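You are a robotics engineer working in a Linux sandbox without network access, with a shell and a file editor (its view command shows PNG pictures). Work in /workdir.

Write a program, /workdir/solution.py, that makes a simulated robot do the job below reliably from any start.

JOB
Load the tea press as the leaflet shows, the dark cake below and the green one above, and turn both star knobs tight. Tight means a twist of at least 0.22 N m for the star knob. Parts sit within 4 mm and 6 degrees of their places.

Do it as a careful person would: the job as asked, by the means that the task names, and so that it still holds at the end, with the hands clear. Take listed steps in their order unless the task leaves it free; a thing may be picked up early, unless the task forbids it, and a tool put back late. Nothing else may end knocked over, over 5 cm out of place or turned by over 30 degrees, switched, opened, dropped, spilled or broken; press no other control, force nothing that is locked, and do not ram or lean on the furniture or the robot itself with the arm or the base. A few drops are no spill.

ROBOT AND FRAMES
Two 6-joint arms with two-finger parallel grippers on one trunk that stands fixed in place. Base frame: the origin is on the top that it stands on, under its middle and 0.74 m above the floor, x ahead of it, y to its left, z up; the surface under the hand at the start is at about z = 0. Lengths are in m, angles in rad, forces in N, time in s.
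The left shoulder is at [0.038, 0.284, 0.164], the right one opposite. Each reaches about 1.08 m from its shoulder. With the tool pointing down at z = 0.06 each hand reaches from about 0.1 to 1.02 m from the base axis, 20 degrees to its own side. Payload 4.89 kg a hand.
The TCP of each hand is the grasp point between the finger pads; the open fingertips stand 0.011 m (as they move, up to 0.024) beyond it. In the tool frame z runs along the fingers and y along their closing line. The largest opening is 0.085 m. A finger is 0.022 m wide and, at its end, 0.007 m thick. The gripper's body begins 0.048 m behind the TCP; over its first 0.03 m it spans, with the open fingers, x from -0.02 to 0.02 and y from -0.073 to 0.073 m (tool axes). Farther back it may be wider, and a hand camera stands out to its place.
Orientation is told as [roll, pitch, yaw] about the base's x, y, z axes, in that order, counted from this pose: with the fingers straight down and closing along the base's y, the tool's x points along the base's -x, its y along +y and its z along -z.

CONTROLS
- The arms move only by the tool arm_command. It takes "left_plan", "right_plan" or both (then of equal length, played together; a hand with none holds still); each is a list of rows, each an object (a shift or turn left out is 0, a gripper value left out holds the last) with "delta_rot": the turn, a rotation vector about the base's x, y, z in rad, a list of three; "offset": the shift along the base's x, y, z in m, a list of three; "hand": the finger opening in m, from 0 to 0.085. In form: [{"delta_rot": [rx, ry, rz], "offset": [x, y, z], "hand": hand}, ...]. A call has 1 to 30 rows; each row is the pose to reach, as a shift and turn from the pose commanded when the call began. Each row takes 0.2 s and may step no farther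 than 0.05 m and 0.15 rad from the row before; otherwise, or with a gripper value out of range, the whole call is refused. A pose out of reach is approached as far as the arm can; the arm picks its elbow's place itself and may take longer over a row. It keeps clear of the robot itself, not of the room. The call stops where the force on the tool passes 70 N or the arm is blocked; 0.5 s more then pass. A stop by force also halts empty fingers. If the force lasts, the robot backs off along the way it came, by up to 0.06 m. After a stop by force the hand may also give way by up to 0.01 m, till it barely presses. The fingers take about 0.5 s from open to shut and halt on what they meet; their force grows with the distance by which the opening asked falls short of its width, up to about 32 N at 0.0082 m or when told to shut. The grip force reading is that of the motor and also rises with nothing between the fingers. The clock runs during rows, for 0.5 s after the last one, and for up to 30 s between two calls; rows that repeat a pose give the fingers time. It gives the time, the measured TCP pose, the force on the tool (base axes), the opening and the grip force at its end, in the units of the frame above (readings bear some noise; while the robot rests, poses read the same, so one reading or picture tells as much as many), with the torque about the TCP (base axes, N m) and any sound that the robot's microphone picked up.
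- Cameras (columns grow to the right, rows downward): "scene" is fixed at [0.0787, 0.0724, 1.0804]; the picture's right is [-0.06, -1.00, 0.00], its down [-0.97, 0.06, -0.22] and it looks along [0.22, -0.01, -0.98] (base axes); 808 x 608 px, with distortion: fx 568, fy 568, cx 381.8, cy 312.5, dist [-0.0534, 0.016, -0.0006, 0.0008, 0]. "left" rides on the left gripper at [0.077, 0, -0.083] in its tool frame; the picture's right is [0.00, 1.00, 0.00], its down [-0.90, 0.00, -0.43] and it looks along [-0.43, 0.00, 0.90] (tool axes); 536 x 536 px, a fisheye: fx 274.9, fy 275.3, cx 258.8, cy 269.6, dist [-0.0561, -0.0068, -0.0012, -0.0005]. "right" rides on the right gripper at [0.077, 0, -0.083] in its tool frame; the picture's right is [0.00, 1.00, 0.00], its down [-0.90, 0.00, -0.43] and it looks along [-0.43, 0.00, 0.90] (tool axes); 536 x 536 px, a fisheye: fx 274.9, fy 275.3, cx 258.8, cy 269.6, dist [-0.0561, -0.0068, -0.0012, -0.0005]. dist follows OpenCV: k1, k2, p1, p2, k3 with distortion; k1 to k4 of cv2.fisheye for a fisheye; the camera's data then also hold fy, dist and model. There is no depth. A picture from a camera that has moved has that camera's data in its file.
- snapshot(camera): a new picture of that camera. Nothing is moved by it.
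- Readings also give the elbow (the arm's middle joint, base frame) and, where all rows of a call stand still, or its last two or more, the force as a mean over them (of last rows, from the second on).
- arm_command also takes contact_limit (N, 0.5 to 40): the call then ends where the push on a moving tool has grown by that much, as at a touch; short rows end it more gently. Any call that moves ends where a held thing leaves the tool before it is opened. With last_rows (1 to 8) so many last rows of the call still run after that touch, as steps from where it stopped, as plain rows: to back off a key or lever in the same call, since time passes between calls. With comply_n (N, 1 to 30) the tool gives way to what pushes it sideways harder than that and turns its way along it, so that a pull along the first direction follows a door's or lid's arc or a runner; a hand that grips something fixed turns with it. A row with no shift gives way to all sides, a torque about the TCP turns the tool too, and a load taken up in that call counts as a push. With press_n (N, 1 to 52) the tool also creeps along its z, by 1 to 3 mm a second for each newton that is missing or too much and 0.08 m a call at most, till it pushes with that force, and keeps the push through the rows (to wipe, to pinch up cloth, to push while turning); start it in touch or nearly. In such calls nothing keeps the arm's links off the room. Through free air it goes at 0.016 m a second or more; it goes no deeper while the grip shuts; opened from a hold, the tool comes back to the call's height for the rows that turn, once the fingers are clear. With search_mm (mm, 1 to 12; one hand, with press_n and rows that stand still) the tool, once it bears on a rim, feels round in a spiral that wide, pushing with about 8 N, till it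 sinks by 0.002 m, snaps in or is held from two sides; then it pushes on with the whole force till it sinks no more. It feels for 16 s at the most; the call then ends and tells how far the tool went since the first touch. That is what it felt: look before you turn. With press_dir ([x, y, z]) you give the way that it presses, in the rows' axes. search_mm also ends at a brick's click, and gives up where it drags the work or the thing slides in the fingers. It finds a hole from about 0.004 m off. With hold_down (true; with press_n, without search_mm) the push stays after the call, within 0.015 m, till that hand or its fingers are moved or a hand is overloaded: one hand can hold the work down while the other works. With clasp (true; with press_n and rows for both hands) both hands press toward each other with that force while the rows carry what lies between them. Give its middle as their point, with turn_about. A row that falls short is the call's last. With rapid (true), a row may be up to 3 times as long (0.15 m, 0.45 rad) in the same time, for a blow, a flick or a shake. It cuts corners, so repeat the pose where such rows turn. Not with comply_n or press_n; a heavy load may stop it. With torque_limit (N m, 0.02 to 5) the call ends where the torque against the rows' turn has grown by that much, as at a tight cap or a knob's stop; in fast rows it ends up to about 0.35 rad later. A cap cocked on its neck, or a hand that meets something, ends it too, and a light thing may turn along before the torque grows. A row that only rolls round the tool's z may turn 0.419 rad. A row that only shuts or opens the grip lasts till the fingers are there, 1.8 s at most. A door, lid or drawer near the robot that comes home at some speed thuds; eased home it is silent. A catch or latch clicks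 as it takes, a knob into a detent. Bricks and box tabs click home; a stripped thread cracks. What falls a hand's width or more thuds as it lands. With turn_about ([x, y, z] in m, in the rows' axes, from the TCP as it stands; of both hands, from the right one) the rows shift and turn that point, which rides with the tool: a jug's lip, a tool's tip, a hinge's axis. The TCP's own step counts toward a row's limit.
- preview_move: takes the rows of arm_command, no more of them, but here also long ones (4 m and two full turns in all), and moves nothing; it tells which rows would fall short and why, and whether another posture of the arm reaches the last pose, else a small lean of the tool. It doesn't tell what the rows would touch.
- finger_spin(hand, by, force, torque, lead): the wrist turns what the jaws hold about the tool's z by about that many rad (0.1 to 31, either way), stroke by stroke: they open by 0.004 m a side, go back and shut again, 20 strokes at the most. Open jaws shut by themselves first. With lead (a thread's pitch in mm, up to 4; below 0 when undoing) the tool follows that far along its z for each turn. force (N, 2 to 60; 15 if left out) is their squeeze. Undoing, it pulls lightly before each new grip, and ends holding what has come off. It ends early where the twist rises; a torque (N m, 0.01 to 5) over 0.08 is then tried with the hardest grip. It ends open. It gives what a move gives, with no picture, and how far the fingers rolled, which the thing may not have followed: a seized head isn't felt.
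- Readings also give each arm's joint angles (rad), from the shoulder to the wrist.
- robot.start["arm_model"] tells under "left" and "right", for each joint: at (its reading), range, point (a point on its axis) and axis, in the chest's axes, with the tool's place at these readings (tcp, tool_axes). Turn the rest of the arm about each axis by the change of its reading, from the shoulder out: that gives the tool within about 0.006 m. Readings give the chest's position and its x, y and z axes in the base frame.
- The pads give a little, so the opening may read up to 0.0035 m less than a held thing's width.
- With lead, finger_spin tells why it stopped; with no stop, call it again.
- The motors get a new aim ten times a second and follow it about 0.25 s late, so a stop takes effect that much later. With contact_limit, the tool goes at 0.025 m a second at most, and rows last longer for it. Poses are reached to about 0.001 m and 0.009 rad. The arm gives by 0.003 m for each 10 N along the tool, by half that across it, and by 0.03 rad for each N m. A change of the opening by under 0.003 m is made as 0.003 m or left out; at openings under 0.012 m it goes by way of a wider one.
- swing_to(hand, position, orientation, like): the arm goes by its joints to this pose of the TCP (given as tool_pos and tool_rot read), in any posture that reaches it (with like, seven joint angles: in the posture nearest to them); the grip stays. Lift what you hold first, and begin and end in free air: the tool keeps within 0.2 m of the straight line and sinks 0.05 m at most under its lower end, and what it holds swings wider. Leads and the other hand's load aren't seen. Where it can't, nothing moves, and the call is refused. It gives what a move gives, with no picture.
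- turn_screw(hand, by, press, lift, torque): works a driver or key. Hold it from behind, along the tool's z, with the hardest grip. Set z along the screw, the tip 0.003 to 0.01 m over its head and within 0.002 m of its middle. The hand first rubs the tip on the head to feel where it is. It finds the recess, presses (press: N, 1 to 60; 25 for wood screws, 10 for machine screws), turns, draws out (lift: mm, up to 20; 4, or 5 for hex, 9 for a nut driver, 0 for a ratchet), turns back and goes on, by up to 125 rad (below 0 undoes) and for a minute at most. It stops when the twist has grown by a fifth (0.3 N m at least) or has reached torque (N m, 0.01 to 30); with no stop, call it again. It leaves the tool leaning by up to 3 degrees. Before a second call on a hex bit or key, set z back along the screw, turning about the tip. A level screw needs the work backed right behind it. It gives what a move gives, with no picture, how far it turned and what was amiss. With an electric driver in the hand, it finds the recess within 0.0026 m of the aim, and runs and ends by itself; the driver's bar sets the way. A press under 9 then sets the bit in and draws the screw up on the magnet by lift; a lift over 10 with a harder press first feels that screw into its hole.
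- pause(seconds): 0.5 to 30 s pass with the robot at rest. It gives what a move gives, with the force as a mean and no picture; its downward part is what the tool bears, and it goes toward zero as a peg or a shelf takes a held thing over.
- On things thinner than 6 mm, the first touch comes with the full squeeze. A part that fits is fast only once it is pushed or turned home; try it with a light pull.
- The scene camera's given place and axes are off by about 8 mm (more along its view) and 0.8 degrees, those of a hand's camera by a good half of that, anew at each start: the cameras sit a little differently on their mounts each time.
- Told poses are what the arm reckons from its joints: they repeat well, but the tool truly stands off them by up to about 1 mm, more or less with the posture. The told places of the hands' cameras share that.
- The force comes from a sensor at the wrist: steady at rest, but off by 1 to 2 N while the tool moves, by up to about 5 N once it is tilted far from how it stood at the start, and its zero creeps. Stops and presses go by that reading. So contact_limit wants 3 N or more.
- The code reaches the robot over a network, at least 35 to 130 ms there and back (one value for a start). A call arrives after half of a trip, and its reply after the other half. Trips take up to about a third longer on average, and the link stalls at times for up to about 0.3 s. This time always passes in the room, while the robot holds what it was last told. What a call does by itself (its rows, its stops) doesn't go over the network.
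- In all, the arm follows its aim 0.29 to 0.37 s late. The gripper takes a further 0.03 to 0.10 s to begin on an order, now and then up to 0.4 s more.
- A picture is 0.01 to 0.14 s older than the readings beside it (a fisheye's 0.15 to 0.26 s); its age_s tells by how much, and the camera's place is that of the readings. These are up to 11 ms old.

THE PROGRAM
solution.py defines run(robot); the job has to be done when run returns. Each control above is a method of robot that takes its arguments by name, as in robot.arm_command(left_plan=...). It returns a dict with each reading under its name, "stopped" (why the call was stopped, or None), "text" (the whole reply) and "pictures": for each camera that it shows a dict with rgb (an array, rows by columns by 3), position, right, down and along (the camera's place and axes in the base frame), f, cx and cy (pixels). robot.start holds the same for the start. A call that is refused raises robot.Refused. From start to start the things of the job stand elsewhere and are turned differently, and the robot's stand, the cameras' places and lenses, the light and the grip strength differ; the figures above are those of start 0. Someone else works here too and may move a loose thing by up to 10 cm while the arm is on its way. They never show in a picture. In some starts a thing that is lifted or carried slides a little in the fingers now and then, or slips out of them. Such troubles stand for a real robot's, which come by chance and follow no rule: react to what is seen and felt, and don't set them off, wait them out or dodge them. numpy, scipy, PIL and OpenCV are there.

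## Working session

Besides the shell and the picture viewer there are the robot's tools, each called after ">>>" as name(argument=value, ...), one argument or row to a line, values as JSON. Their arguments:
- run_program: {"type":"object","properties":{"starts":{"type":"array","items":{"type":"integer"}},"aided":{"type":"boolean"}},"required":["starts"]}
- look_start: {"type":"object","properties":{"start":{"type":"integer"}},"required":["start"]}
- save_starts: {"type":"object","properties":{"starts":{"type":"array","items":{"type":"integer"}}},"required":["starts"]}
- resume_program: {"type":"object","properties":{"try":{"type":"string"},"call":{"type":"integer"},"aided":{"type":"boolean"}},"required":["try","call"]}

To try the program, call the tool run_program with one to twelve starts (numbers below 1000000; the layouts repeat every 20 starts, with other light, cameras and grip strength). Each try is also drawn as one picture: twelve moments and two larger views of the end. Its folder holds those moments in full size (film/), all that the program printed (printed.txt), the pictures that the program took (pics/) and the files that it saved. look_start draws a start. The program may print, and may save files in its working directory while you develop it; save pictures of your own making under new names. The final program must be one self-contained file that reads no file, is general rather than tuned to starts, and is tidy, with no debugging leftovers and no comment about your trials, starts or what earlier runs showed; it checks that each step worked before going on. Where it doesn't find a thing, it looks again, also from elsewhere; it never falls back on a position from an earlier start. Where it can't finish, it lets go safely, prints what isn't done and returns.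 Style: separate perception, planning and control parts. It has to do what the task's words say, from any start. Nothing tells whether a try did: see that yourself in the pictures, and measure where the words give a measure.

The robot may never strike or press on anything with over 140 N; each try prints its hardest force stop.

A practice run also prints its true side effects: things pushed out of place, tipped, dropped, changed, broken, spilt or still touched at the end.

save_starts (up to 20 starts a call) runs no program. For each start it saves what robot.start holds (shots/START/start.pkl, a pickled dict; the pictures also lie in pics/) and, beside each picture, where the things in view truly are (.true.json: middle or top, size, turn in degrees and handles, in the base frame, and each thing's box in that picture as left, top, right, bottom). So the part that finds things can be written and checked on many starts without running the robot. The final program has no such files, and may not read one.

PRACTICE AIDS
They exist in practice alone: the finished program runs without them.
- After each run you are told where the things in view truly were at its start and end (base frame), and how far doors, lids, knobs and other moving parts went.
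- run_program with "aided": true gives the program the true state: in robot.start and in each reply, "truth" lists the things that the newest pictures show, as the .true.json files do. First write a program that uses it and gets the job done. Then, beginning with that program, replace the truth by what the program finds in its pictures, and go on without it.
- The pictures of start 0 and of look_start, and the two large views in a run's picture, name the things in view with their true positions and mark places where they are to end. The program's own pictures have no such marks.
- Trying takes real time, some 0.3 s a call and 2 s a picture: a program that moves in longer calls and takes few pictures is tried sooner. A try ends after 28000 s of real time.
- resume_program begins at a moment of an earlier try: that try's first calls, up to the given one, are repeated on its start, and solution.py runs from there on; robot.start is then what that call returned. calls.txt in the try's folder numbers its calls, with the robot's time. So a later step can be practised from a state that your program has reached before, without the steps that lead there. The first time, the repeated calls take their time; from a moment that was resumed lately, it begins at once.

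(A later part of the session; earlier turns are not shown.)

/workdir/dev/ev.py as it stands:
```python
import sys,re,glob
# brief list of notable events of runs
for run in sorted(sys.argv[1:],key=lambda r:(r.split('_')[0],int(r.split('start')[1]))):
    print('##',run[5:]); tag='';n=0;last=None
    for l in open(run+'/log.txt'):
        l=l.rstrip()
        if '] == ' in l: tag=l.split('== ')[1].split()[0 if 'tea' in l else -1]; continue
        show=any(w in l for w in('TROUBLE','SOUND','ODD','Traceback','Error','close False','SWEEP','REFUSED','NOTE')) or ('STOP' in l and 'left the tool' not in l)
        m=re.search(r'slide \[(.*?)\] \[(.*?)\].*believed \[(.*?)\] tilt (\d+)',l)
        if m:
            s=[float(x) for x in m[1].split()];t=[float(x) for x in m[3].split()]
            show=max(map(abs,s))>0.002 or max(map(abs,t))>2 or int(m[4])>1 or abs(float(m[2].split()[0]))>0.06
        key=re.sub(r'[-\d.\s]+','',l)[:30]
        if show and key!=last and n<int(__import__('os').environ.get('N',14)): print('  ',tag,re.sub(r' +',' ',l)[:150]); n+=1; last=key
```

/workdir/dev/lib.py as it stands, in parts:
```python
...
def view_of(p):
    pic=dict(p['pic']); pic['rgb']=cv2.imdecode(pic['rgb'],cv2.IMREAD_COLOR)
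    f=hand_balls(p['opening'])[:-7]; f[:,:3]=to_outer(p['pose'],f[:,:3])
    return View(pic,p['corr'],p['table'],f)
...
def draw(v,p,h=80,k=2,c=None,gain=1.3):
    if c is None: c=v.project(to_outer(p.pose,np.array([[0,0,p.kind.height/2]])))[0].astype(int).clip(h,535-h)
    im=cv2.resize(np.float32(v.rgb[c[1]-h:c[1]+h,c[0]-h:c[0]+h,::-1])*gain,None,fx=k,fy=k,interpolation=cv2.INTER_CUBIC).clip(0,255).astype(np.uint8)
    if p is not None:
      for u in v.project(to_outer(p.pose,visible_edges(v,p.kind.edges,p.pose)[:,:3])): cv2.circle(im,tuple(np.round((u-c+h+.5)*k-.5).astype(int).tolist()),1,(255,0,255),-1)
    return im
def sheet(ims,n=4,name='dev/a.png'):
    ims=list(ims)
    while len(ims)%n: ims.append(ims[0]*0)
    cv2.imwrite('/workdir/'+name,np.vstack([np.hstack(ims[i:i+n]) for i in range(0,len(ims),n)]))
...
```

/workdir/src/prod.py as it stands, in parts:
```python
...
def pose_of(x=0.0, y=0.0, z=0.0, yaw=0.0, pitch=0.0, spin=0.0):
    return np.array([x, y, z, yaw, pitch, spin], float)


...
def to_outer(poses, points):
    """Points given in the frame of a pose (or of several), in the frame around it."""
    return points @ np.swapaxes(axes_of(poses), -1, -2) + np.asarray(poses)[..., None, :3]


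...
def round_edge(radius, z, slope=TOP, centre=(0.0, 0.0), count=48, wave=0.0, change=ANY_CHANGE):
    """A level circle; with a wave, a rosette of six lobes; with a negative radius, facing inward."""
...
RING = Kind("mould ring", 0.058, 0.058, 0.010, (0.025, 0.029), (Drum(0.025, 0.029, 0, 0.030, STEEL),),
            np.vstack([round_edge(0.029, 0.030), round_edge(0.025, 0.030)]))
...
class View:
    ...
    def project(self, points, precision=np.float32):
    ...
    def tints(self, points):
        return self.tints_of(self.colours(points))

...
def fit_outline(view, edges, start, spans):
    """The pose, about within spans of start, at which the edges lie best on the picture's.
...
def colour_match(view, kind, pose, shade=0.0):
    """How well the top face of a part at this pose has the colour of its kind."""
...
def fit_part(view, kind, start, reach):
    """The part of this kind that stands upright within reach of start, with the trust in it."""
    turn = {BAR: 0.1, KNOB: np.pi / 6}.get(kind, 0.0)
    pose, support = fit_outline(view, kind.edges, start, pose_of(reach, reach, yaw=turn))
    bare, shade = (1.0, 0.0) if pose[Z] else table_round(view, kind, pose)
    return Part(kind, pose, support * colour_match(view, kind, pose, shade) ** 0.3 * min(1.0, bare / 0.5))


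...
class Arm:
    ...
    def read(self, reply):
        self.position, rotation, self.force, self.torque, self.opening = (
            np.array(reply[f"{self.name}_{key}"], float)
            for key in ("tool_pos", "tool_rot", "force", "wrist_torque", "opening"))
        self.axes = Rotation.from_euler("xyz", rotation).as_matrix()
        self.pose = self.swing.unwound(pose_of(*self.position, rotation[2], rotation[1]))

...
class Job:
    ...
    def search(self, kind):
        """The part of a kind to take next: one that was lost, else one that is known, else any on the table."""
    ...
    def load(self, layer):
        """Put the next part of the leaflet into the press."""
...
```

```bash
cd /workdir; N=22 python3 dev/ev.py runs/043_* | cut -c1-170
```

```text
## 043_start1000
   knob [245 406] NOTE aside right [0.1599 0.0745 0.0175] [1.569 0.306]
   knob [254 420] NOTE examined [0.161 0.073 0.018] tilt 0 t0.97 [([0.16, 0.073, 0.012], 0)]
   knob [262 434] NOTE OFF [-0.0014 0.0031] fake False
   knob [271 454] NOTE pull False [([0.314, -0.011, 0.162], 1)]
   knob [272 455] TROUBLE the thread did not take the star knob [ 0.3139 -0.0117 0.2132 -1.476 -0.005 0. ] | true-believed [-1. 0.2 -0.3] tilt 1
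   knob [279 464] NOTE aside right [ 0.4403 -0.1203 0.0176] [-1.567 0.002]
   knob [290 478] NOTE examined [ 0.441 -0.119 0.018] tilt 0 t0.87 [([0.44, -0.12, 0.012], 0)]
   knob [309 510] NOTE pull True [([0.315, -0.015, 0.159], 0)]
   knob [348 582] NOTE OFF [-0.0048 -0.0005] fake True
   knob [358 603] NOTE pull False [([0.31, 0.115, 0.162], 0)]
   knob [360 607] SOUND heard: thud
   knob [364 613] TROUBLE a knob is not on its rod [ 0.3157 0.1146 0.1792 3.6442 -0.005 0. ]
   knob [376 626] NOTE HUNT [0.141 0.124 0.012] tilt 180 t1.00 | err [-1. -0. 0.] true tilt 180 6s
   knob [385 648] NOTE examined [0.142 0.124 0.007] tilt 180 t1.06 [([0.142, 0.124, 0.012], 180)]
   knob [393 673] close True [0.1422 0.1243 0.0065] 1.06 lean -0.7 0.0403 NOTE odd
   knob [398 683] NOTE aside right [0.1602 0.0606 0.0205] [1.573 0.822]
   knob [407 698] NOTE HUNT [0.16 0.066 0.019] tilt 92 t0.68 | err [-0. 0. -2.] true tilt 90 6s
   knob [407 698] NOTE examined [0.16 0.061 0.019] tilt 92 t0.68 [([0.16, 0.066, 0.021], 90)]
   knob [415 724] close True [0.1597 0.0608 0.0191] 0.68 lean -0.7 0.0399 NOTE odd
   knob [420 734] NOTE aside right [0.16 0.0671 0.0184] [1.567 0.899]
   knob [429 749] NOTE examined [0.161 0.067 0.017] tilt 0 t0.94 [([0.16, 0.068, 0.012], 0)]
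   knob [449 786] NOTE pull True [([0.315, 0.115, 0.159], 0)]
## 043_start1400
   knob [251 403] NOTE aside right [0.1599 0.076 0.0173] [1.569 0.295]
   knob [260 416] NOTE examined [0.159 0.074 0.018] tilt 0 t0.94 [([0.159, 0.076, 0.012], 0)]
   knob [270 431] NOTE OFF [-0.0046 -0.0018] fake False
   knob [279 450] NOTE pull False [([0.31, -0.017, 0.162], 0)]
   knob [280 451] TROUBLE the thread did not take the star knob [ 0.3099 -0.0179 0.2139 -1.47 0.004 0. ] | true-believed [-0.6 0.3 0.2] tilt 1
   knob [287 460] NOTE aside right [ 0.3204 -0.1602 0.0177] [-0.786 -0.008]
   knob [298 473] NOTE examined [ 0.319 -0.161 0.017] tilt 0 t0.87 [([0.32, -0.161, 0.012], 0)]
   knob [313 500] NOTE pull True [([0.315, -0.015, 0.159], 0)]
   knob [347 564] NOTE OFF [-0.0001 -0.0033] fake True
   knob [355 582] NOTE pull False [([0.314, 0.11, 0.162], 0)]
   knob [357 586] SOUND heard: thud
   knob [361 592] TROUBLE a knob is not on its rod [0.3146 0.1134 0.1788 3.6492 0.002 0. ]
   knob [373 604] NOTE HUNT [0.502 0.139 0.012] tilt 0 t0.35 | err [-3. 3. -4.] true tilt 49 8s
   knob [382 625] NOTE examined [0.502 0.138 0.02 ] tilt 45 t0.72 [([0.505, 0.136, 0.016], 49)]
   knob [382 625] NOTE DRAG [0.5019 0.138 0.0198]
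   knob [389 647] NOTE dragged [0.4437 0.1232 0.1208 1.051 0. ]
   knob [398 660] NOTE HUNT [0.504 0.135 0.016] tilt 45 t0.77 | err [-1. -1. -0.] true tilt 49 5s
   knob [398 660] NOTE examined [0.502 0.138 0.02 ] tilt 45 t0.77 [([0.505, 0.136, 0.016], 49)]
   knob [398 660] NOTE DRAG [0.5015 0.1381 0.0198]
   knob [405 683] NOTE dragged [0.4429 0.1254 0.1213 1.04 0. ]
   knob [414 695] NOTE HUNT [0.505 0.136 0.016] tilt 45 t0.72 | err [ 0. -0. -0.] true tilt 49 5s
   knob [414 695] NOTE examined [0.502 0.139 0.02 ] tilt 45 t0.72 [([0.505, 0.136, 0.016], 49)]
## 043_start1415
   dark [106 169] NOTE aside right [0.1159 0.1573 0.0085] [0.784 0.314]
   dark [115 182] NOTE examined [0.116 0.157 0.008] tilt 0 t0.96 [([0.116, 0.157, 0.009], 0)]
   bar [248 386] TROUBLE the yoke bar slipped from the jaws [ 0.3934 0.0918 0.0735 -1.061 -0.002 0. ] | true-believed [ 1.7 -4.8 -44.5] tilt 2
   bar [261 402] NOTE examined [0.391 0.088 0.009] tilt 0 t0.97 [([0.39, 0.089, 0.009], 0)]
   bar [275 427] STOP stopped in row 2 (left hand): it sank and bears again, or is held from two sides; the commanded pose is now the measured one
   bar [275 427] NOTE felt [-0.0005 0.0015 -0.0346] -0.0012 [-0.2 0.9 0.5] | true-believed [-0.1 0.1 1.2] tilt 0
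   bar [276 428] NOTE lower yoke bar -0.0012 [0.1 0.5 0.5] | true-believed [-0.9 0.2 1.2] tilt 0
   knob [290 445] NOTE OFF [-0.0034 -0.0021] fake True
   knob [299 461] NOTE pull False [([0.263, -0.067, 0.162], 1)]
   knob [367 581] NOTE aside right [ 0.4372 -0.3967 0.0174] [-0.782 0.288]
   knob [376 593] NOTE examined [ 0.437 -0.395 0.018] tilt 0 t0.95 [([0.436, -0.395, 0.012], 0)]
   knob [385 607] NOTE OFF [-0.0021 0.0039] fake False
   knob [392 622] NOTE pull False [([0.262, 0.069, 0.162], 2)]
   knob [393 622] TROUBLE the thread did not take the star knob [ 0.2624 0.0692 0.2141 -1.284 -0.002 0. ] | true-believed [-0.2 -0.4 1.1] tilt 2
   knob [400 631] NOTE aside right [0.2802 0.2001 0.017 ] [-1.565 0. ]
   knob [411 645] NOTE examined [0.28 0.2 0.018] tilt 0 t0.87 [([0.281, 0.2, 0.012], 0)]
   knob [430 676] NOTE pull True [([0.265, 0.065, 0.159], 0)]
## 043_start500010
   ring [78 124] close False [0.4113 0.3328 0.015 ] 0.85 lean 0.0 0.074
   ring [92 164] NOTE HUNT [0.369 0.376 0.015] tilt 0 t0.83 | err [-1. 1. -0.] true tilt 0 4s
   ring [92 164] NOTE examined [0.369 0.376 0.015] tilt 0 t0.83 [([0.37, 0.375, 0.015], 0)]
   bar [244 389] slide [0. 0. 0.0002] [0. 0.] | true-believed [-2.1 0.9 0.2] tilt 0
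   knob [261 411] NOTE OFF [ 0.0018 -0.003 ] fake True
   knob [271 430] NOTE pull True [([0.365, -0.015, 0.16], 0)]
   knob [317 511] NOTE OFF [-0.0032 0.0022] fake False
   knob [327 530] NOTE pull True [([0.365, 0.115, 0.159], 0)]
## 043_start500013
   cap [219 379] NOTE aside right [0.1974 0.2831 0.0114] [ 2.356 -0.309]
   cap [228 393] NOTE examined [0.197 0.283 0.012] tilt 0 t0.97 [([0.196, 0.283, 0.011], 0)]
   bar [266 456] STOP stopped in row 2 (right hand): it sank and bears again, or is held from two sides; the commanded pose is now the measured one
   bar [266 456] NOTE felt [ 0.0005 0.0023 -0.0348] -0.0008 [ 0. -0.9 1.3] | true-believed [-0.5 1. 0.8] tilt 0
   bar [267 457] NOTE lower yoke bar -0.0009 [ 0.1 -0.3 1.3] | true-believed [-0.5 1.1 0.9] tilt 0
   knob [281 475] NOTE OFF [-0.004 -0.0002] fake True
   knob [290 493] NOTE pull False [([0.261, -0.016, 0.162], 1)]
   knob [299 518] SOUND heard: thud
   knob [299 518] TROUBLE the right arm did not arrive (fell short) [ 0.4915 -0.6523 0.3915 -2.29 0. 0. ]
   knob [329 594] NOTE pull True [([0.265, 0.115, 0.159], 0)]
   knob [367 672] TROUBLE a knob is not on its rod [ 0.2665 -0.0148 0.1775 1.911 -0.003 0. ]
   knob [379 686] NOTE HUNT [ 0.088 -0.014 0.012] tilt 180 t0.82 | err [ 1. -1. 0.] true tilt 180 6s
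   knob [388 709] NOTE examined [ 0.09 -0.014 0.006] tilt 180 t0.54 [([0.087, -0.013, 0.012], 180)]
   knob [395 735] close True [ 0.09 -0.0137 0.0065] 0.54 lean 0.8 0.0396 NOTE odd
   knob [400 744] NOTE aside left [ 0.1392 -0.2396 0.0215] [ 0.009 -0.7 ]
   knob [409 758] NOTE HUNT [ 0.134 -0.239 0.019] tilt 91 t0.62 | err [ 1. 0. -2.] true tilt 90 6s
   knob [409 758] NOTE examined [ 0.14 -0.239 0.019] tilt 91 t0.62 [([0.133, -0.239, 0.021], 90)]
   knob [417 781] close True [ 0.1398 -0.2387 0.0189] 0.62 lean -0.7 0.0399 NOTE odd
   knob [422 790] NOTE aside left [ 0.1724 -0.2403 0.0179] [-3.1422 0.878 ]
   knob [431 802] NOTE examined [ 0.173 -0.241 0.018] tilt 0 t0.91 [([0.17, -0.241, 0.012], 0)]
   knob [449 833] NOTE pull True [([0.265, -0.015, 0.159], 0)]
## 043_start500017
   dark [99 153] SOUND heard: thud
   dark [99 153] TROUBLE the dark tea cake slipped from the jaws [ 0.3654 0.0512 0.214 0.792 -0.002 0. ] | true-believed [ 362.8 57.7 -182.8] tilt 171
   dark [112 168] NOTE examined [0.576 0.354 0.008] tilt 0 t0.79 [([0.576, 0.353, 0.009], 180)]
   dark [127 207] TROUBLE the dark tea cake slipped from the jaws [ 0.5137 0.2004 0.0828 -0.445 0.002 0. ] | true-believed [ 3.1 54.4 -54.8] tilt 180
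   dark [140 223] NOTE examined [0.541 0.249 0.008] tilt 0 t0.96 [([0.54, 0.249, 0.009], 180)]
   dark [152 243] slide [0. 0. 0.] [0. 0.] | true-believed [-2. 0.3 0.2] tilt 180
   plunger [169 264] TROUBLE the plunger slipped from the jaws [ 0.4599 -0.0951 0.0726 -1.307 -0.007 0. ] | true-believed [ -2.9 33.1 -45.2] tilt 0
   plunger [182 279] NOTE examined [ 0.492 -0.084 0.012] tilt 0 t0.94 [([0.491, -0.084, 0.012], 0)]
   ring [209 318] TROUBLE the mould ring slipped from the jaws [ 0.2748 -0.2549 0.0762 -1.047 0. 0. ] | true-believed [ 2.2 13.8 -46.2] tilt 0
   ring [222 335] NOTE examined [ 0.289 -0.25 0.015] tilt 0 t0.92 [([0.288, -0.25, 0.015], 0)]
   cap [292 429] slide [ 0. 0. -0.0038] [0. 0.] | true-believed [-1.4 0.2 -3.4] tilt 0
   bar [311 452] TROUBLE the yoke bar slipped from the jaws [ 0.4631 0.1476 0.0797 -1.958 -0.303 0. ] | true-believed [ 40.5 29.6 -66.8] tilt 0
   bar [324 466] NOTE examined [0.468 0.077 0.009] tilt 0 t0.90 [([0.467, 0.077, 0.009], 0)]
   bar [338 494] STOP stopped in row 2 (left hand): it sank and bears again, or is held from two sides; the commanded pose is now the measured one
   bar [338 494] NOTE felt [-0.001 0.0024 -0.0345] -0.0005 [-0.3 -0.6 0.9] | true-believed [-1.1 -0.1 0.5] tilt 0
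   bar [339 495] NOTE lower yoke bar -0.0005 [-0.1 -0.2 1.4] | true-believed [-1. -0.1 0.5] tilt 0
   knob [352 511] NOTE OFF [0.004 0.0028] fake False
   knob [361 527] NOTE pull False [([0.372, -0.011, 0.162], 0)]
   knob [362 528] TROUBLE the thread did not take the star knob [ 0.3697 -0.0122 0.214 -2.904 -0.002 0. ] | true-believed [-2.6 -0.6 0.3] tilt 0
   knob [369 536] NOTE aside left [ 0.3201 -0.1601 0.0178] [-3.14 0.009]
   knob [380 549] NOTE examined [ 0.324 -0.16 0.017] tilt 0 t0.96 [([0.322, -0.16, 0.012], 0)]
   knob [399 580] NOTE pull False [([0.365, -0.015, 0.161], 0)]
## 043_start500018
   green [165 238] STOP stopped in row 5 (right hand): the force on the tool passed its limit at 70 N (the readings are from after the stop); the commanded pos
   knob [235 327] NOTE OFF [-0.0035 0.0032] fake True
   knob [242 339] NOTE pull False [([0.361, -0.111, 0.162], 0)]
   knob [244 343] SOUND heard: thud
   knob [248 348] TROUBLE a knob is not on its rod [ 0.3633 -0.1151 0.1778 3.2292 0.007 0. ]
   knob [260 361] NOTE HUNT [0.366 0.001 0.037] tilt 93 t0.09 | err [301. -0. 21.] true tilt 49 6s
   knob [260 361] NOTE examined None [([0.065, 0.001, 0.016], 49), ([0.249, -0.397, 0.012], 0)]
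   knob [284 430] NOTE pull True [([0.365, -0.115, 0.159], 0)]
   knob [318 496] SWEEP left
   knob [338 527] close False [0.0714 0.0066 0.0175] 0.4 lean -0.3 0.0559
   knob [347 540] NOTE HUNT [0.068 0.007 0.012] tilt 0 t0.21 | err [ 2. 2. -4.] true tilt 51 6s
   knob [347 540] NOTE examined None [([0.066, 0.005, 0.016], 51), ([0.365, -0.115, 0.154], 0)]
   knob [347 540] SWEEP left
   knob [369 581] NOTE HUNT [0.067 0.007 0.012] tilt 0 t0.22 | err [ 1. 2. -4.] true tilt 51 6s
   knob [369 581] NOTE examined None [([0.066, 0.005, 0.016], 51), ([0.365, -0.115, 0.154], 0)]
   knob [369 581] SWEEP left
   knob [389 625] SWEEP right
   knob [418 679] NOTE HUNT [0.065 0.003 0.016] tilt 55 t0.35 | err [-1. -2. -0.] true tilt 51 6s
   knob [418 679] NOTE examined None [([0.066, 0.005, 0.016], 51), ([0.365, -0.115, 0.154], 0)]
   knob [427 698] NOTE HUNT [ 0.114 -0.347 0.084] tilt 42 t-0.08 | err [-251. -232. -70.] true tilt 0 6s
   knob [427 698] NOTE examined None [([0.066, 0.005, 0.016], 51), ([0.365, -0.115, 0.154], 0)]
   knob [437 724] NOTE HUNT [0.256 0.605 0.02 ] tilt 98 t-0.09 | err [190. 600. 4.] true tilt 51 5s
## 043_start500019
   ring [87 133] slide [ 0. 0. -0.0128] [0. 0.] | true-believed [ 0.5 -0.5 -12.3] tilt 0
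   knob [238 328] NOTE OFF [0.0031 0.0025] fake True
   knob [248 347] NOTE pull False [([0.367, -0.112, 0.162], 0)]
   knob [302 445] NOTE OFF [-0.0021 -0.0022] fake False
   knob [312 464] NOTE pull False [([0.361, 0.012, 0.162], 0)]
   knob [313 465] TROUBLE the thread did not take the star knob [ 0.3613 0.013 0.2135 -1.496 0. 0. ] | true-believed [ 0.2 -0.3 0.2] tilt 0
   knob [320 473] NOTE aside right [0.3604 0.16 0.0178] [-1.562 0.004]
   knob [331 486] NOTE examined [0.359 0.159 0.018] tilt 0 t0.83 [([0.36, 0.16, 0.012], 0)]
   knob [350 516] NOTE pull True [([0.365, 0.015, 0.159], 0)]
## 043_start601232
   ring [84 137] slide [ 0. 0. -0.006] [0. 0.] | true-believed [-0.8 0.7 -5.8] tilt 0
   cap [200 317] STOP stopped in row 1 (left hand): the force on the tool passed its limit at 70 N (the readings are from after the stop); the commanded pose
   cap [202 318] TROUBLE the left arm did not arrive (stopped in row 1 (left hand): the force on the tool passed its limit at 70 N (the readings are from aft
   cap [209 326] NOTE aside left [0.3608 0.1994 0.0119] [-0.002 -0.002]
   cap [220 342] NOTE HUNT [0.36 0.2 0.011] tilt 0 t1.92 | err [-0. 1. 0.] true tilt 0 11s
   cap [220 342] NOTE examined [0.36 0.2 0.012] tilt 0 t1.92 [([0.36, 0.199, 0.011], 0)]
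   bar [252 399] slide [ 0. 0. -0.0024] [0. 0.] | true-believed [ 1.1 -0.1 -2.2] tilt 0
   knob [270 423] NOTE OFF [ 0.0001 -0.0032] fake True
   knob [279 440] NOTE pull True [([0.315, -0.065, 0.159], 0)]
   knob [328 543] NOTE OFF [ 0.0003 -0.0045] fake False
   knob [336 561] NOTE pull False [([0.315, 0.061, 0.162], 0)]
   knob [337 562] TROUBLE the thread did not take the star knob [ 0.3153 0.0606 0.2137 -1.36 0.003 0. ] | true-believed [-1.1 -0.2 0.5] tilt 0
   knob [344 571] NOTE aside right [0.2805 0.1995 0.0172] [-1.569 0. ]
   knob [355 585] NOTE examined [0.281 0.2 0.017] tilt 0 t0.86 [([0.28, 0.2, 0.012], 0)]
   knob [373 614] NOTE pull True [([0.315, 0.065, 0.159], 0)]
## 043_start601434
   knob [236 358] NOTE OFF [ 0.0022 -0.0025] fake False
   knob [246 378] NOTE pull False [([0.366, -0.018, 0.162], 0)]
   knob [247 379] TROUBLE the thread did not take the star knob [ 0.3668 -0.0177 0.2144 -2.908 0.004 0. ] | true-believed [ 0.7 -0. -0.2] tilt 0
   knob [254 388] NOTE aside left [ 0.3607 -0.16 0.0175] [-3.136 0.005]
   knob [265 401] NOTE examined [ 0.36 -0.16 0.017] tilt 0 t0.95 [([0.36, -0.16, 0.012], 0)]
   knob [282 429] NOTE pull True [([0.365, -0.015, 0.159], 0)]
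   knob [324 507] NOTE OFF [-0.0033 -0.0022] fake True
   knob [334 526] NOTE pull False [([0.361, 0.112, 0.162], 1)]
   knob [335 527] SOUND heard: thud
   knob [340 536] TROUBLE a knob is not on its rod [0.3646 0.1157 0.1787 2.281 0.003 0. ]
   knob [352 549] NOTE HUNT [0.149 0.057 0.012] tilt 180 t0.75 | err [ 6. 2. -5.] true tilt 166 7s
   knob [361 572] NOTE examined [0.15 0.058 0.006] tilt 180 t1.12 [([0.143, 0.055, 0.017], 166)]
   knob [369 595] close True [0.1498 0.0578 0.0065] 1.12 lean 0.8 0.0409 NOTE odd
   knob [375 607] NOTE aside left [ 0.2131 -0.0531 0.0199] [-0.778 -0.701]
   knob [385 623] NOTE HUNT [ 0.212 -0.043 0.019] tilt 94 t0.76 | err [-1. 1. -2.] true tilt 90 6s
   knob [385 623] NOTE examined [ 0.216 -0.047 0.019] tilt 94 t0.76 [([0.213, -0.044, 0.021], 90)]
   knob [393 650] close True [ 0.216 -0.047 0.0188] 0.76 lean 1.0 0.0405 NOTE odd
   knob [398 659] NOTE aside left [ 0.2069 -0.0473 0.0166] [-0.792 -0.634]
   knob [408 675] NOTE examined [ 0.205 -0.047 0.018] tilt 0 t0.97 [([0.207, -0.047, 0.012], 0)]
   knob [424 707] NOTE pull True [([0.365, 0.115, 0.159], 0)]
## 043_start601636
   ring [142 212] slide [ 0. 0. -0.0052] [0. 0.] | true-believed [ 0.7 0.1 -4.9] tilt 0
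   knob [236 335] NOTE OFF [ 0.0026 -0.0021] fake False
   knob [246 355] NOTE pull True [([0.315, -0.065, 0.16], 0)]
   knob [286 428] NOTE OFF [0.0025 0.0041] fake True
   knob [296 448] NOTE pull False [([0.317, 0.07, 0.162], 0)]
   knob [297 449] SOUND heard: thud
   knob [302 457] TROUBLE a knob is not on its rod [0.3142 0.0648 0.1783 3.5952 0.001 0. ]
   knob [314 470] NOTE HUNT [0.225 0.169 0.019] tilt 89 t0.82 | err [-2. 2. -2.] true tilt 90 6s
   knob [323 490] NOTE examined [0.223 0.172 0.019] tilt 90 t0.65 [([0.227, 0.167, 0.021], 90)]
   knob [332 518] close True [0.2227 0.1721 0.0191] 0.65 lean -0.5 0.0407 NOTE odd
   knob [337 529] NOTE aside right [0.1868 0.2 0.0189] [-0.002 0.998]
   knob [346 542] NOTE examined [0.187 0.2 0.018] tilt 0 t0.90 [([0.189, 0.2, 0.012], 0)]
   knob [365 572] NOTE pull True [([0.315, 0.065, 0.159], 0)]
   knob [445 717] STOP stopped in row 8 (right hand): the torque grew by the amount asked; the commanded pose is now the measured one
## 043_start601939
   ring [81 128] close False [0.2958 0.0905 0.015 ] 0.93 lean 0.0 0.074
   ring [90 138] NOTE examined [0.342 0.17 0.015] tilt 0 t0.76 [([0.342, 0.17, 0.015], 0)]
   ring [102 158] slide [ 0. 0. -0.0022] [0. 0.] | true-believed [ 1.4 0.3 -2. ] tilt 0
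   ring [110 167] TROUBLE the mould ring is not in its place [ 0.3644 -0.051 0.2148 2.356 0.005 0. ]
   ring [119 179] NOTE felt top 0.0002
   knob [270 375] NOTE OFF [-0.0032 -0.0035] fake False
   knob [280 394] NOTE pull False [([0.361, -0.12, 0.162], 0)]
   knob [281 395] TROUBLE the thread did not take the star knob [ 0.3617 -0.1193 0.2142 -1.728 0.004 0. ] | true-believed [ 0.5 -0.6 0.6] tilt 0
   knob [288 403] NOTE aside right [ 0.4399 -0.2401 0.0171] [-1.571 0.002]
   knob [299 417] NOTE examined [ 0.44 -0.24 0.018] tilt 0 t0.87 [([0.44, -0.24, 0.012], 0)]
   knob [316 445] NOTE pull True [([0.365, -0.115, 0.159], 0)]
   knob [355 514] NOTE OFF [-0.0025 0.0029] fake True
   knob [365 533] NOTE pull False [([0.361, 0.017, 0.162], 0)]
   knob [367 537] SOUND heard: thud
   knob [371 542] TROUBLE a knob is not on its rod [ 0.3649 0.0141 0.1798 3.4472 -0.002 0. ]
   knob [383 555] NOTE HUNT [0.167 0.289 0.017] tilt 60 t0.48 | err [-2. 2. 1.] true tilt 49 8s
   knob [392 578] NOTE examined [0.173 0.286 0.019] tilt 53 t0.82 [([0.169, 0.287, 0.016], 49)]
   knob [398 597] close True [0.1729 0.2864 0.019 ] 0.82 lean -0.5 0.0404 NOTE odd
   knob [403 606] NOTE aside right [0.204 0.285 0.0163] [3.9202 0.416 ]
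   knob [412 620] NOTE examined [0.204 0.284 0.018] tilt 0 t0.97 [([0.204, 0.284, 0.012], 0)]
   knob [423 638] TROUBLE the star knob slipped from the jaws [ 0.2581 0.2253 0.0797 0.644 -0.002 0. ] | true-believed [-9.5 79.9 -4.4] tilt 1
   knob [436 654] NOTE HUNT [0.307 0.268 0.012] tilt 180 t1.07 | err [104. -16. -46.] true tilt 1 6s
```

```bash
cd /workdir && awk -F'[][ ]' '$2>=155 && $2<=172' runs/043_start500018/log.txt | cut -c1-330; echo; awk -F'[][ ]' '$2>=186 && $2<=204' runs/043_start601232/log.txt | cut -c1-330; echo;  awk -F'[][ ]' '$2>=288 && $2<=305' runs/043_start500013/log.txt | cut -c1-230; echo;  awk -F'[][ ]' '$2>=385 && $2<=445' runs/043_start500017/log.txt | cut -c1-200; echo; awk -F'[][ ]' '$2>=100 && $2<=123' runs/043_start601939/log.txt | cut -c1-200
```

```text
[158 227] grasped 0.0006 0.8209 
[159 228] close True [ 0.3226 -0.3185  0.0085] 0.9 lean 0.0 0.0466 
[161 232] slide [0. 0. 0.] [0. 0.] | true-believed [0.5 0.7 0.6] tilt 0
[165 238] STOP stopped in row 5 (right hand): the force on the tool passed its limit at 70 N (the readings are from after the stop); the commanded pose is now the measured one
[165 238] lower green tea cake -0.0008 [-0.1 -0.9 -0.6] | true-believed [0.3 0.4 1. ] tilt 1
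[169 241] seated [-0.0003 -0.0036] 0.9468 
[169 241] == plunger
[171 246] reach right [ 0.4556 -0.217   0.0273  0.7838  0.    ]

[188 301] lower plunger -0.0012 [-0.4 -0.3  1.6] | true-believed [-0.2 -0.1  1.2] tilt 0
[192 305] seated [-0.0005  0.0021] 0.8942 
[192 305] == pressure cap
[194 309] reach left [ 0.284   0.2234  0.0238 -0.2586  0.    ]
[200 317] STOP stopped in row 1 (left hand): the force on the tool passed its limit at 70 N (the readings are from after the stop); the commanded pose is now the measured one
[201 317] grasped -0.0009 0.8774 
[202 318] STOP stopped in row 1 (left hand): the force on the tool passed its limit at 70 N (the readings are from after the stop); the commanded pose is now the measured one
[202 318] TROUBLE the left arm did not arrive (stopped in row 1 (left hand): the force on the tool passed its limit at 70 N (the readings are from after the stop); the commanded pose is now the measured one) [ 0.2833  0.2222  0.0247 -0.257   0.007   0.    ] | true-believed [-0.6 -0.3  0.2] tilt 0
[204 319] SET ASIDE [0. 0.]

[288 490] first 0.1494 [-0.4  0.5  4.4] | true-believed [-0.3 -0.5  0.6] tilt 1
[290 493] NOTE pull False [([0.261, -0.016, 0.162], 1)]
[290 493] pulled 0.1497 [-0.2 -0.1  1.5] | true-believed [-0.4 -0.3  0.3] tilt 1
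[297 509] stroke -1 5.5 fell short 0.1484 [-24.7   9.4  22.6] 0.08 
[298 511] == star knob
[299 518] SOUND heard: thud
[299 518] TROUBLE the right arm did not arrive (fell short) [ 0.4915 -0.6523  0.3915 -2.29    0.      0.    ] 
[301 519] == star knob
[304 531] seated [ 0.0008 -0.0011] 0.01 

[389 564] grasped 0.0003 0.8257 
[390 565] close True [ 0.3235 -0.1599  0.0175] 0.89 lean 0.0 0.0396 
[392 569] slide [0.     0.     0.0006] [0. 0.] | true-believed [-1.8 -0.9  0.9] tilt 0
[396 574] knob touch 0.1499 [-0.3  0.1  1.4] | true-believed [-1.1 -0.3  0.1] tilt 0
[397 578] first 0.1489 [-5.7  2.3  4.6] | true-believed [-0.8 -0.4  0.1] tilt 3
[399 580] NOTE pull False [([0.365, -0.015, 0.161], 0)]
[400 582] TROUBLE the thread did not take the star knob [ 0.3657 -0.0151  0.2144 -2.904   0.004   0.    ] | true-believed [ -0.4  -0.2 -10.5] tilt 1
[402 583] SET ASIDE [0. 0.]
[407 590] NOTE aside left [ 0.3213 -0.1603  0.0283] [-3.136  0.005]
[407 590] == star knob
[409 592] seated [ 0.003 -0.002] 0.045 
[409 592] EXAMINE star knob [ 0.3213 -0.1603]
[418 603] NOTE examined [ 0.323 -0.16   0.017] tilt 0 t0.96 [([0.322, -0.16, 0.012], 0)]
[420 608] reach left [ 0.3233 -0.16    0.0291  0.5286  0.    ]
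[427 617] grasped 0.0001 0.844 
[428 618] close True [ 0.323  -0.1597  0.0175] 0.87 lean 0.0 0.0396 
[430 622] slide [0.     0.     0.0004] [0. 0.] | true-believed [-1.5 -0.4 -0.5] tilt 0
[434 627] knob touch 0.1502 [-0.1  0.2  1.4] | true-believed [-2.  -0.7 -0.2] tilt 1
[435 631] first 0.1479 [-8.  -2.6  5. ] | true-believed [-2.  -0.3 -0.9] tilt 0
[437 633] NOTE pull True [([0.365, -0.015, 0.159], 0)]
[437 633] pulled 0.1479 [-7.7 -3.1  2. ] | true-believed [-2.  -0.3 -0.9] tilt 0
[444 646] stroke -1 5.5 None 0.1466 [-3.7 -2.1  2.9] 0.04 

[100 154] close True [0.3423 0.17   0.015 ] 0.89 lean 0.0 0.058 
[102 158] slide [ 0.      0.     -0.0022] [0. 0.] | true-believed [ 1.4  0.3 -2. ] tilt 0
[106 163] lower mould ring 0.0002 [ 0.   0.4 -0.9] | true-believed [ 0.6  0.2 -0.2] tilt 0
[110 167] seated [-0.0002  0.0005] 0.4649 
[110 167] TROUBLE the mould ring is not in its place [ 0.3644 -0.051   0.2148  2.356   0.005   0.    ] 
[112 168] == mould ring
[114 170] seated [-0.0002  0.0004] 0.6029 
[119 179] NOTE felt top 0.0002 
[121 181] seated [-0.0004  0.0011] 0.9561 
[121 181] == dark tea cake
[123 186] reach right [0.2303 0.3062 0.0281 1.0418 0.    ]
```

```bash
cd /workdir && python3 - <<'EOF'
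import pickle
for run,a,b,names in (('043_start500018',156,170,('green tea cake','mould ring')),('043_start601232',188,204,('pressure cap',))):
    R=pickle.load(open(f'runs/{run}/out.pkl','rb'))['rec']
    for n,name,clock,T,o in R:
        if a<=n<=b and name!='preview_move': print(n,name[:4],clock,o['left_tool_pos'] if '1232' in run else o['right_tool_pos'],o['left_opening'] if '1232' in run else o['right_opening'],[t[1:] for t in T if t[0] in names])
    print()
EOF
```

```text
156 arm_ 226.0 [0.3224, -0.3188, 0.0276] 0.0633 [((0.365, -0.049, 0.072), 155.0, 0), ((0.364, -0.05, 0.031), 127.0, 0), ((0.324, -0.32, 0.009), 71.0, 0)]
157 arm_ 227.1 [0.3224, -0.3188, 0.0278] 0.0466 [((0.365, -0.049, 0.072), 155.0, 0), ((0.364, -0.05, 0.031), 127.0, 0), ((0.324, -0.319, 0.009), 70.0, 0)]
158 snap 227.1 None None [((0.365, -0.049, 0.072), 155.0, 0), ((0.364, -0.05, 0.031), 127.0, 0), ((0.324, -0.319, 0.009), 70.0, 0)]
159 arm_ 228.2 [0.3217, -0.3187, 0.0723] 0.0466 [((0.365, -0.049, 0.072), 155.0, 0), ((0.364, -0.05, 0.031), 127.0, 0), ((0.323, -0.319, 0.053), 70.0, 0)]
160 arm_ 231.8 [0.3627, -0.0497, 0.1347] 0.0466 [((0.365, -0.049, 0.072), 155.0, 0), ((0.364, -0.05, 0.031), 127.0, 0), ((0.364, -0.05, 0.116), 26.0, 0)]
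161 snap 231.8 None None [((0.365, -0.049, 0.072), 155.0, 0), ((0.364, -0.05, 0.031), 127.0, 0), ((0.364, -0.05, 0.116), 26.0, 0)]
162 arm_ 233.3 [0.3629, -0.0497, 0.1206] 0.0466 [((0.365, -0.049, 0.072), 155.0, 0), ((0.364, -0.05, 0.031), 127.0, 0), ((0.364, -0.05, 0.102), 26.0, 0)]
163 arm_ 234.6 [0.364, -0.0496, 0.1204] 0.0466 [((0.365, -0.049, 0.072), 155.0, 0), ((0.364, -0.05, 0.031), 127.0, 0), ((0.365, -0.051, 0.102), 26.0, 0)]
164 arm_ 235.9 [0.3627, -0.0496, 0.1214] 0.0466 [((0.365, -0.049, 0.072), 155.0, 0), ((0.364, -0.05, 0.031), 127.0, 0), ((0.364, -0.05, 0.102), 25.0, 0)]
165 arm_ 237.8 [0.3632, -0.0497, 0.1083] 0.0466 [((0.364, -0.051, 0.072), 154.0, 0), ((0.364, -0.05, 0.031), 127.0, 0), ((0.364, -0.05, 0.09), 25.0, 1)]
166 arm_ 238.8 [0.3629, -0.0492, 0.1079] 0.0585 [((0.364, -0.051, 0.072), 154.0, 0), ((0.364, -0.05, 0.031), 127.0, 0), ((0.364, -0.05, 0.073), 26.0, 0)]
167 arm_ 240.1 [0.363, -0.0494, 0.2146] 0.0625 [((0.364, -0.051, 0.072), 154.0, 0), ((0.364, -0.05, 0.031), 127.0, 0), ((0.364, -0.05, 0.073), 26.0, 0)]
168 arm_ 241.4 [0.3641, -0.0494, 0.2145] 0.0625 [((0.364, -0.051, 0.072), 154.0, 0), ((0.364, -0.05, 0.031), 127.0, 0), ((0.364, -0.05, 0.073), 26.0, 0)]
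169 snap 241.4 None None [((0.364, -0.051, 0.072), 154.0, 0), ((0.364, -0.05, 0.031), 127.0, 0), ((0.364, -0.05, 0.073), 26.0, 0)]

188 arm_ 301.1 [0.3153, 0.0017, 0.1121] 0.0568 [((0.282, 0.221, 0.011), -51.0, 0)]
189 arm_ 302.2 [0.3153, 0.0017, 0.112] 0.0709 [((0.282, 0.221, 0.011), -51.0, 0)]
190 arm_ 303.6 [0.3144, 0.0021, 0.215] 0.0747 [((0.282, 0.221, 0.011), -51.0, 0)]
191 arm_ 305.0 [0.3145, 0.002, 0.2149] 0.0747 [((0.282, 0.221, 0.011), -51.0, 0)]
192 snap 305.0 None None [((0.282, 0.221, 0.011), -51.0, 0)]
194 arm_ 308.6 [0.2835, 0.2234, 0.1087] 0.0747 [((0.282, 0.221, 0.011), -51.0, 0)]
195 snap 308.6 None None [((0.282, 0.221, 0.011), -51.0, 0)]
196 arm_ 310.8 [0.2825, 0.2224, 0.054] 0.0747 [((0.282, 0.221, 0.011), -51.0, 0)]
197 arm_ 312.1 [0.2825, 0.2222, 0.054] 0.0747 [((0.282, 0.221, 0.011), -51.0, 0)]
198 arm_ 313.5 [0.2827, 0.2225, 0.053] 0.0747 [((0.282, 0.221, 0.011), -51.0, 0)]
199 arm_ 315.8 [0.2831, 0.2225, 0.0235] 0.0747 [((0.282, 0.221, 0.011), -51.0, 0)]
200 arm_ 316.9 [0.2823, 0.2227, 0.0249] 0.0572 [((0.282, 0.222, 0.011), -50.0, 0)]
201 snap 316.9 None None [((0.282, 0.222, 0.011), -50.0, 0)]
202 arm_ 317.6 [0.2833, 0.2222, 0.0247] 0.0572 [((0.283, 0.222, 0.011), -50.0, 0)]
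203 arm_ 319.0 [0.2833, 0.2222, 0.0247] 0.0572 [((0.283, 0.222, 0.011), -50.0, 0)]
```

```bash
cd /workdir && grep -l "passed its limit" runs/*/log.txt; cat runs/0[2-4]*/log.txt | grep -c "\] close "; sed -n 197,206p runs/043_start601232/calls.txt; cat > solution.py <<'EOF'
import numpy as np
def show(tag,o):
    print(tag,o['clock'],o['left_tool_pos'],o['left_tool_rot'],'F',o['left_force'],'T',o['left_wrist_torque'],'open',o['left_opening'],o['left_grip_force'],(o.get('stopped') or '')[:90],[(t['centre'],t['tilt'],t['yaw']) for t in o.get('truth') or [] if t['name']=='pressure cap'][:1])
def run(robot):
    show('at',robot.start)
    o=robot.arm_command(left_plan=[{"hand":0.0}]); show('shut',o); print(o['text'][:60],'...',o['text'][-300:])
    show('rest',robot.arm_command(left_plan=[{}]*2))
    show('up',robot.arm_command(left_plan=[{"offset":[0,0,0.002]}]))
    show('up',robot.arm_command(left_plan=[{"offset":[0,0,0.02]}]))
EOF
```

```text
runs/023_start47/log.txt
runs/023_start53/log.txt
runs/023_start55/log.txt
runs/023_start61/log.txt
runs/043_start500018/log.txt
runs/043_start601232/log.txt
1212
197 312.1 s arm_command
198 313.5 s arm_command
199 315.8 s arm_command
200 316.9 s arm_command
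201 316.9 s snapshot
202 317.6 s arm_command
203 319.0 s arm_command
204 319.1 s preview_move
205 319.3 s preview_move
206 321.6 s arm_command
```

>>> resume_program(
  try="043_start601232",
  call=199,
  aided=true,
)

```text
start 601232: the program ran to its end; ended at 320 s after 4 calls; force stops 2, the hardest at 70 N; side effects: press block is still touched; picture: runs/044_start601232/film.png
truly, at the start (base frame, m): mould ring middle [0.42, 0.13, 0.015], turned 168.0 degrees; dark tea cake middle [0.408, 0.345, 0.009], turned -46.0 degrees; plunger middle [0.098, 0.111, 0.012], turned -23.0 degrees; mould ring middle [0.248, -0.361, 0.015], turned 123.0 degrees; green tea cake middle [0.438, 0.03, 0.009], turned -102.0 degrees; plunger middle [0.344, -0.303, 0.012], turned 84.0 degrees; pressure cap middle [0.282, 0.221, 0.011], turned -51.0 degrees; yoke bar middle [0.15, -0.058, 0.009], turned 127.0 degrees; star knob middle [0.354, -0.211, 0.012], turned 48.0 degrees; star knob middle [0.442, -0.409, 0.012], turned -169.0 degrees; leaflet middle [0.633, -0.109, 0.133], turned -83.0 degrees
truly, at the end (base frame, m): mould ring middle [0.315, 0.001, 0.031], turned 154.0 degrees; dark tea cake middle [0.316, -0.001, 0.032], turned -58.0 degrees; plunger middle [0.315, 0.001, 0.053], turned -13.0 degrees; mould ring middle [0.315, 0.001, 0.072], turned 138.0 degrees; green tea cake middle [0.316, 0.001, 0.073], turned -101.0 degrees; plunger middle [0.315, 0.002, 0.094], turned 86.0 degrees; pressure cap middle [0.282, 0.222, 0.033], turned -50.0 degrees; yoke bar middle [0.15, -0.058, 0.009], turned 127.0 degrees; star knob middle [0.354, -0.211, 0.012], turned 48.0 degrees; star knob middle [0.442, -0.409, 0.012], turned -169.0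 degrees
at 315.8 [0.2833, 0.2225, 0.0234] [0.003, 0.007, -0.255] F [-0.5, 0.1, 0.5] T [-0.01, -0.09, 0.01] open 0.0747 0.1  [([0.282, 0.221, 0.011], 0, -51.0)]
shut 316.9 [0.2824, 0.2226, 0.0251] [-0.004, 0.014, -0.257] F [-3.0, 0.9, -3.4] T [-0.05, -0.25, -0.02] open 0.0572 36.5 stopped in row 1 (left hand): the force on the tool passed its limit at 70 N (the readings [([0.282, 0.222, 0.011], 0, -50.0)]
clock: 316.9
left_tool_pos: [0.2824, 0.2226, 0.0251]
left_to ... ition: [-0.0001, 0.0002, 0.1641]
chest axes: [[1.0, 0.0, 0.0], [0.0, 1.0, -0.0001], [0.0, 0.0001, 1.0]]
stops so far: 1, the hardest at 70 N
stopped in row 1 (left hand): the force on the tool passed its limit at 70 N (the readings are from after the stop); the commanded pose is now the measured one
rest 317.6 [0.2831, 0.2224, 0.025] [0.0, 0.007, -0.257] F [-1.3, -0.5, 1.3] T [0.04, -0.15, -0.03] open 0.0572 36.2 stopped in row 1 (left hand): the force on the tool passed its limit at 70 N (the readings [([0.283, 0.222, 0.011], 0, -50.0)]
up 318.6 [0.2832, 0.2222, 0.0258] [0.0, 0.007, -0.257] F [-0.8, 0.0, -3.2] T [0.02, -0.1, -0.02] open 0.0572 36.4  [([0.283, 0.222, 0.012], 0, -50.0)]
up 319.5 [0.2832, 0.2223, 0.0471] [0.0, 0.007, -0.257] F [-0.5, 0.4, -3.4] T [-0.05, -0.08, -0.01] open 0.0572 35.4  [([0.282, 0.222, 0.033], 0, -50.0)]
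```

```bash
cd /workdir && grep -H -B3 -A1 "passed its limit" runs/023_start{47,53,55,61}/log.txt | cut -c1-190 | head -40; grep -rh "hardest" runs/*/printed.txt | sort | uniq -c | head
```

```text
runs/023_start47/log.txt-[268 396] NOTE HUNT [ 0.21  -0.065  0.025] tilt 16 t1.84 | err [-2. -1. 14.] true tilt 180 7s
runs/023_start47/log.txt-[268 396] NOTE examined [ 0.21  -0.065  0.025] tilt 16 t1.84 [([0.212, -0.064, 0.011], 180)]
runs/023_start47/log.txt-[270 410] reach right [ 0.2098 -0.0649  0.038   3.5257  0.    ]
runs/023_start47/log.txt:[275 419] STOP stopped in row 1 (right hand): the force on the tool passed its limit at 70 N (the readings are from after the stop); the commanded pose is now the me
runs/023_start47/log.txt-[277 421] close False [ 0.2098 -0.0649  0.0252] 1.84 lean 0.0 0.0748 NOTE odd
--
runs/023_start53/log.txt-[245 357] seated [-0.001  -0.0016] 0.9176 
runs/023_start53/log.txt-[245 357] == plunger
runs/023_start53/log.txt-[249 371] preview left hand would fall short: row 27 (row 27: the arm would meet the robot's body; short by 0.008 m and 0.0 rad; another posture of the arm reaches t
runs/023_start53/log.txt:[252 384] STOP stopped in row 24 (left hand): the force on the tool passed its limit at 70 N (the readings are from after the stop); the commanded pose is now the me
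runs/023_start53/log.txt:[252 384] TROUBLE the left arm did not arrive (stopped in row 24 (left hand): the force on the tool passed its limit at 70 N (the readings are from after the stop); 
runs/023_start53/log.txt-[254 384] == plunger
--
runs/023_start53/log.txt-[276 418] seated [-0.0014  0.001 ] 0.8202 
runs/023_start53/log.txt-[276 418] == pressure cap
runs/023_start53/log.txt-[279 431] preview right hand would fall short: row 27, 28 (row 27: the arm would meet the robot's body; short by 0.05 m and 0.0 rad; another posture of the arm reach
runs/023_start53/log.txt:[282 444] STOP stopped in row 24 (right hand): the force on the tool passed its limit at 70 N (the readings are from after the stop); the commanded pose is now the m
runs/023_start53/log.txt:[282 444] TROUBLE the right arm did not arrive (stopped in row 24 (right hand): the force on the tool passed its limit at 70 N (the readings are from after the stop)
runs/023_start53/log.txt-[284 445] == pressure cap
--
runs/023_start55/log.txt-[150 239] lower plunger -0.0 [ 0.6 -0.4  0.9] | true-believed [ 0.6 -0.3 -0. ] tilt 0
runs/023_start55/log.txt-[154 243] seated [-0.0002 -0.0001] 0.9254 
runs/023_start55/log.txt-[154 243] == mould ring
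runs/023_start55/log.txt:[159 268] STOP stopped in row 23 (left hand): the force on the tool passed its limit at 70 N (the readings are from after the stop); the commanded pose is now the me
runs/023_start55/log.txt:[159 268] TROUBLE the left arm did not arrive (stopped in row 23 (left hand): the force on the tool passed its limit at 70 N (the readings are from after the stop); 
runs/023_start55/log.txt-[161 269] == mould ring
--
runs/023_start61/log.txt-[236 368] lower plunger -0.0003 [ 0.  -0.1  1.7] | true-believed [-1.  -0.2  0.3] tilt 0
runs/023_start61/log.txt-[240 372] seated [-0.0001 -0.0005] 0.9081 
runs/023_start61/log.txt-[240 372] == pressure cap
runs/023_start61/log.txt:[245 398] STOP stopped in row 28 (right hand): the force on the tool passed its limit at 70 N (the readings are from after the stop); the commanded pose is now the m
runs/023_start61/log.txt:[245 398] TROUBLE the right arm did not arrive (stopped in row 28 (right hand): the force on the tool passed its limit at 70 N (the readings are from after the stop)
runs/023_start61/log.txt-[247 400] == pressure cap
      1 stops so far: 1, the hardest at 70 N
```

```bash
cd /workdir && python3 - <<'EOF'
import glob,re,numpy as np,collections
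D=collections.defaultdict(list)
for f in glob.glob('runs/02[34]_*/log.txt')+glob.glob('runs/03[0-2]_*/log.txt')+glob.glob('runs/043_*/log.txt'):
    tag='';prev=''
    for l in open(f):
        if '] == ' in l: tag=l.split('== ')[1].strip()
        m=re.search(r'\[(\d+) \d+\] seated \[(.*?)\] ([\d.]+)',l)
        if m and 'lower' in prev: D[tag].append((float(m[3]),np.hypot(*map(float,m[2].split())),f[5:-8],int(m[1])))
        prev=l
for k,v in D.items(): print(k,len(v),np.percentile([x[0] for x in v],[0,5,50]).round(2),'off',np.percentile([x[1] for x in v],[95,100]).round(4),sorted(v)[:2])
EOF
cat > dev/t31.py <<'EOF'
exec(open('/workdir/dev/lib.py').read())
np.set_printoptions(precision=3)
P=load('runs/043_start601939')['pics']; ims=[]
for p in P:
    if p['n'] in (110,114,121):
        v=view_of(p); pose=p['press']+pose_of(z=0.016); f=fit_part(v,RING,pose,0.004)
        pts=round_edge(0.027,0.030)[:,:3]
        print(f.trust,fit_outline(v,RING.edges,pose,pose_of(.004,.004))[1],colour_match(v,RING,f.pose),np.median(v.tints(to_outer(f.pose,pts)[None])[0],0),v.table)
        ims.append(draw(v,None,c=v.project(f.pose[:3]+[0,0,.02]).astype(int),h=60,k=3))
sheet(ims,3)
EOF
python3 dev/t31.py
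```

```text
mould ring 86 [0.46 0.93 0.97] off [0.002  0.0028] [(0.4649, np.float64(0.0005385164807134504), '043_start601939', 110), (0.8599, np.float64(0.001140175425099138), '024_start93', 92)]
dark tea cake 43 [0.82 0.85 0.96] off [0.0034 0.0038] [(0.8222, np.float64(0.00291547594742265), '032_start123', 112), (0.8348, np.float64(0.003757658845611187), '024_start81', 132)]
plunger 89 [0.77 0.81 0.89] off [0.0022 0.0031] [(0.7684, np.float64(0.0016278820596099708), '024_start81', 151), (0.7749, np.float64(0.0017088007490635062), '023_start57', 170)]
green tea cake 43 [0.89 0.93 0.97] off [0.0045 0.0057] [(0.8923, np.float64(0.002280350850198276), '024_start91', 202), (0.9078, np.float64(0.005658621740318043), '043_start601636', 170)]
pressure cap 42 [0.   0.8  0.92] off [0.003  0.0069] [(0.0041, np.float64(0.004304648650006177), '023_start47', 522), (0.0661, np.float64(0.0068883960397178095), '023_start47', 389)]
yoke bar 43 [0.74 0.76 0.83] off [0.0014 0.0015] [(0.7356, np.float64(0.00116619037896906), '023_start53', 423), (0.7497, np.float64(0.00140356688476182), '024_start97', 269)]
0.4648885917403456 1.0 0.07783285528421402 [ 0.765 -0.238 -0.078] [113.031 103.822 103.707]
0.6029246320288125 1.0 0.1851584017276764 [ 0.746 -0.266 -0.053] [113.031 103.822 103.707]
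0.9561432234619567 1.0 0.8611454367637634 [ 0.523 -0.403 -0.002] [113.031 103.822 103.707]
```

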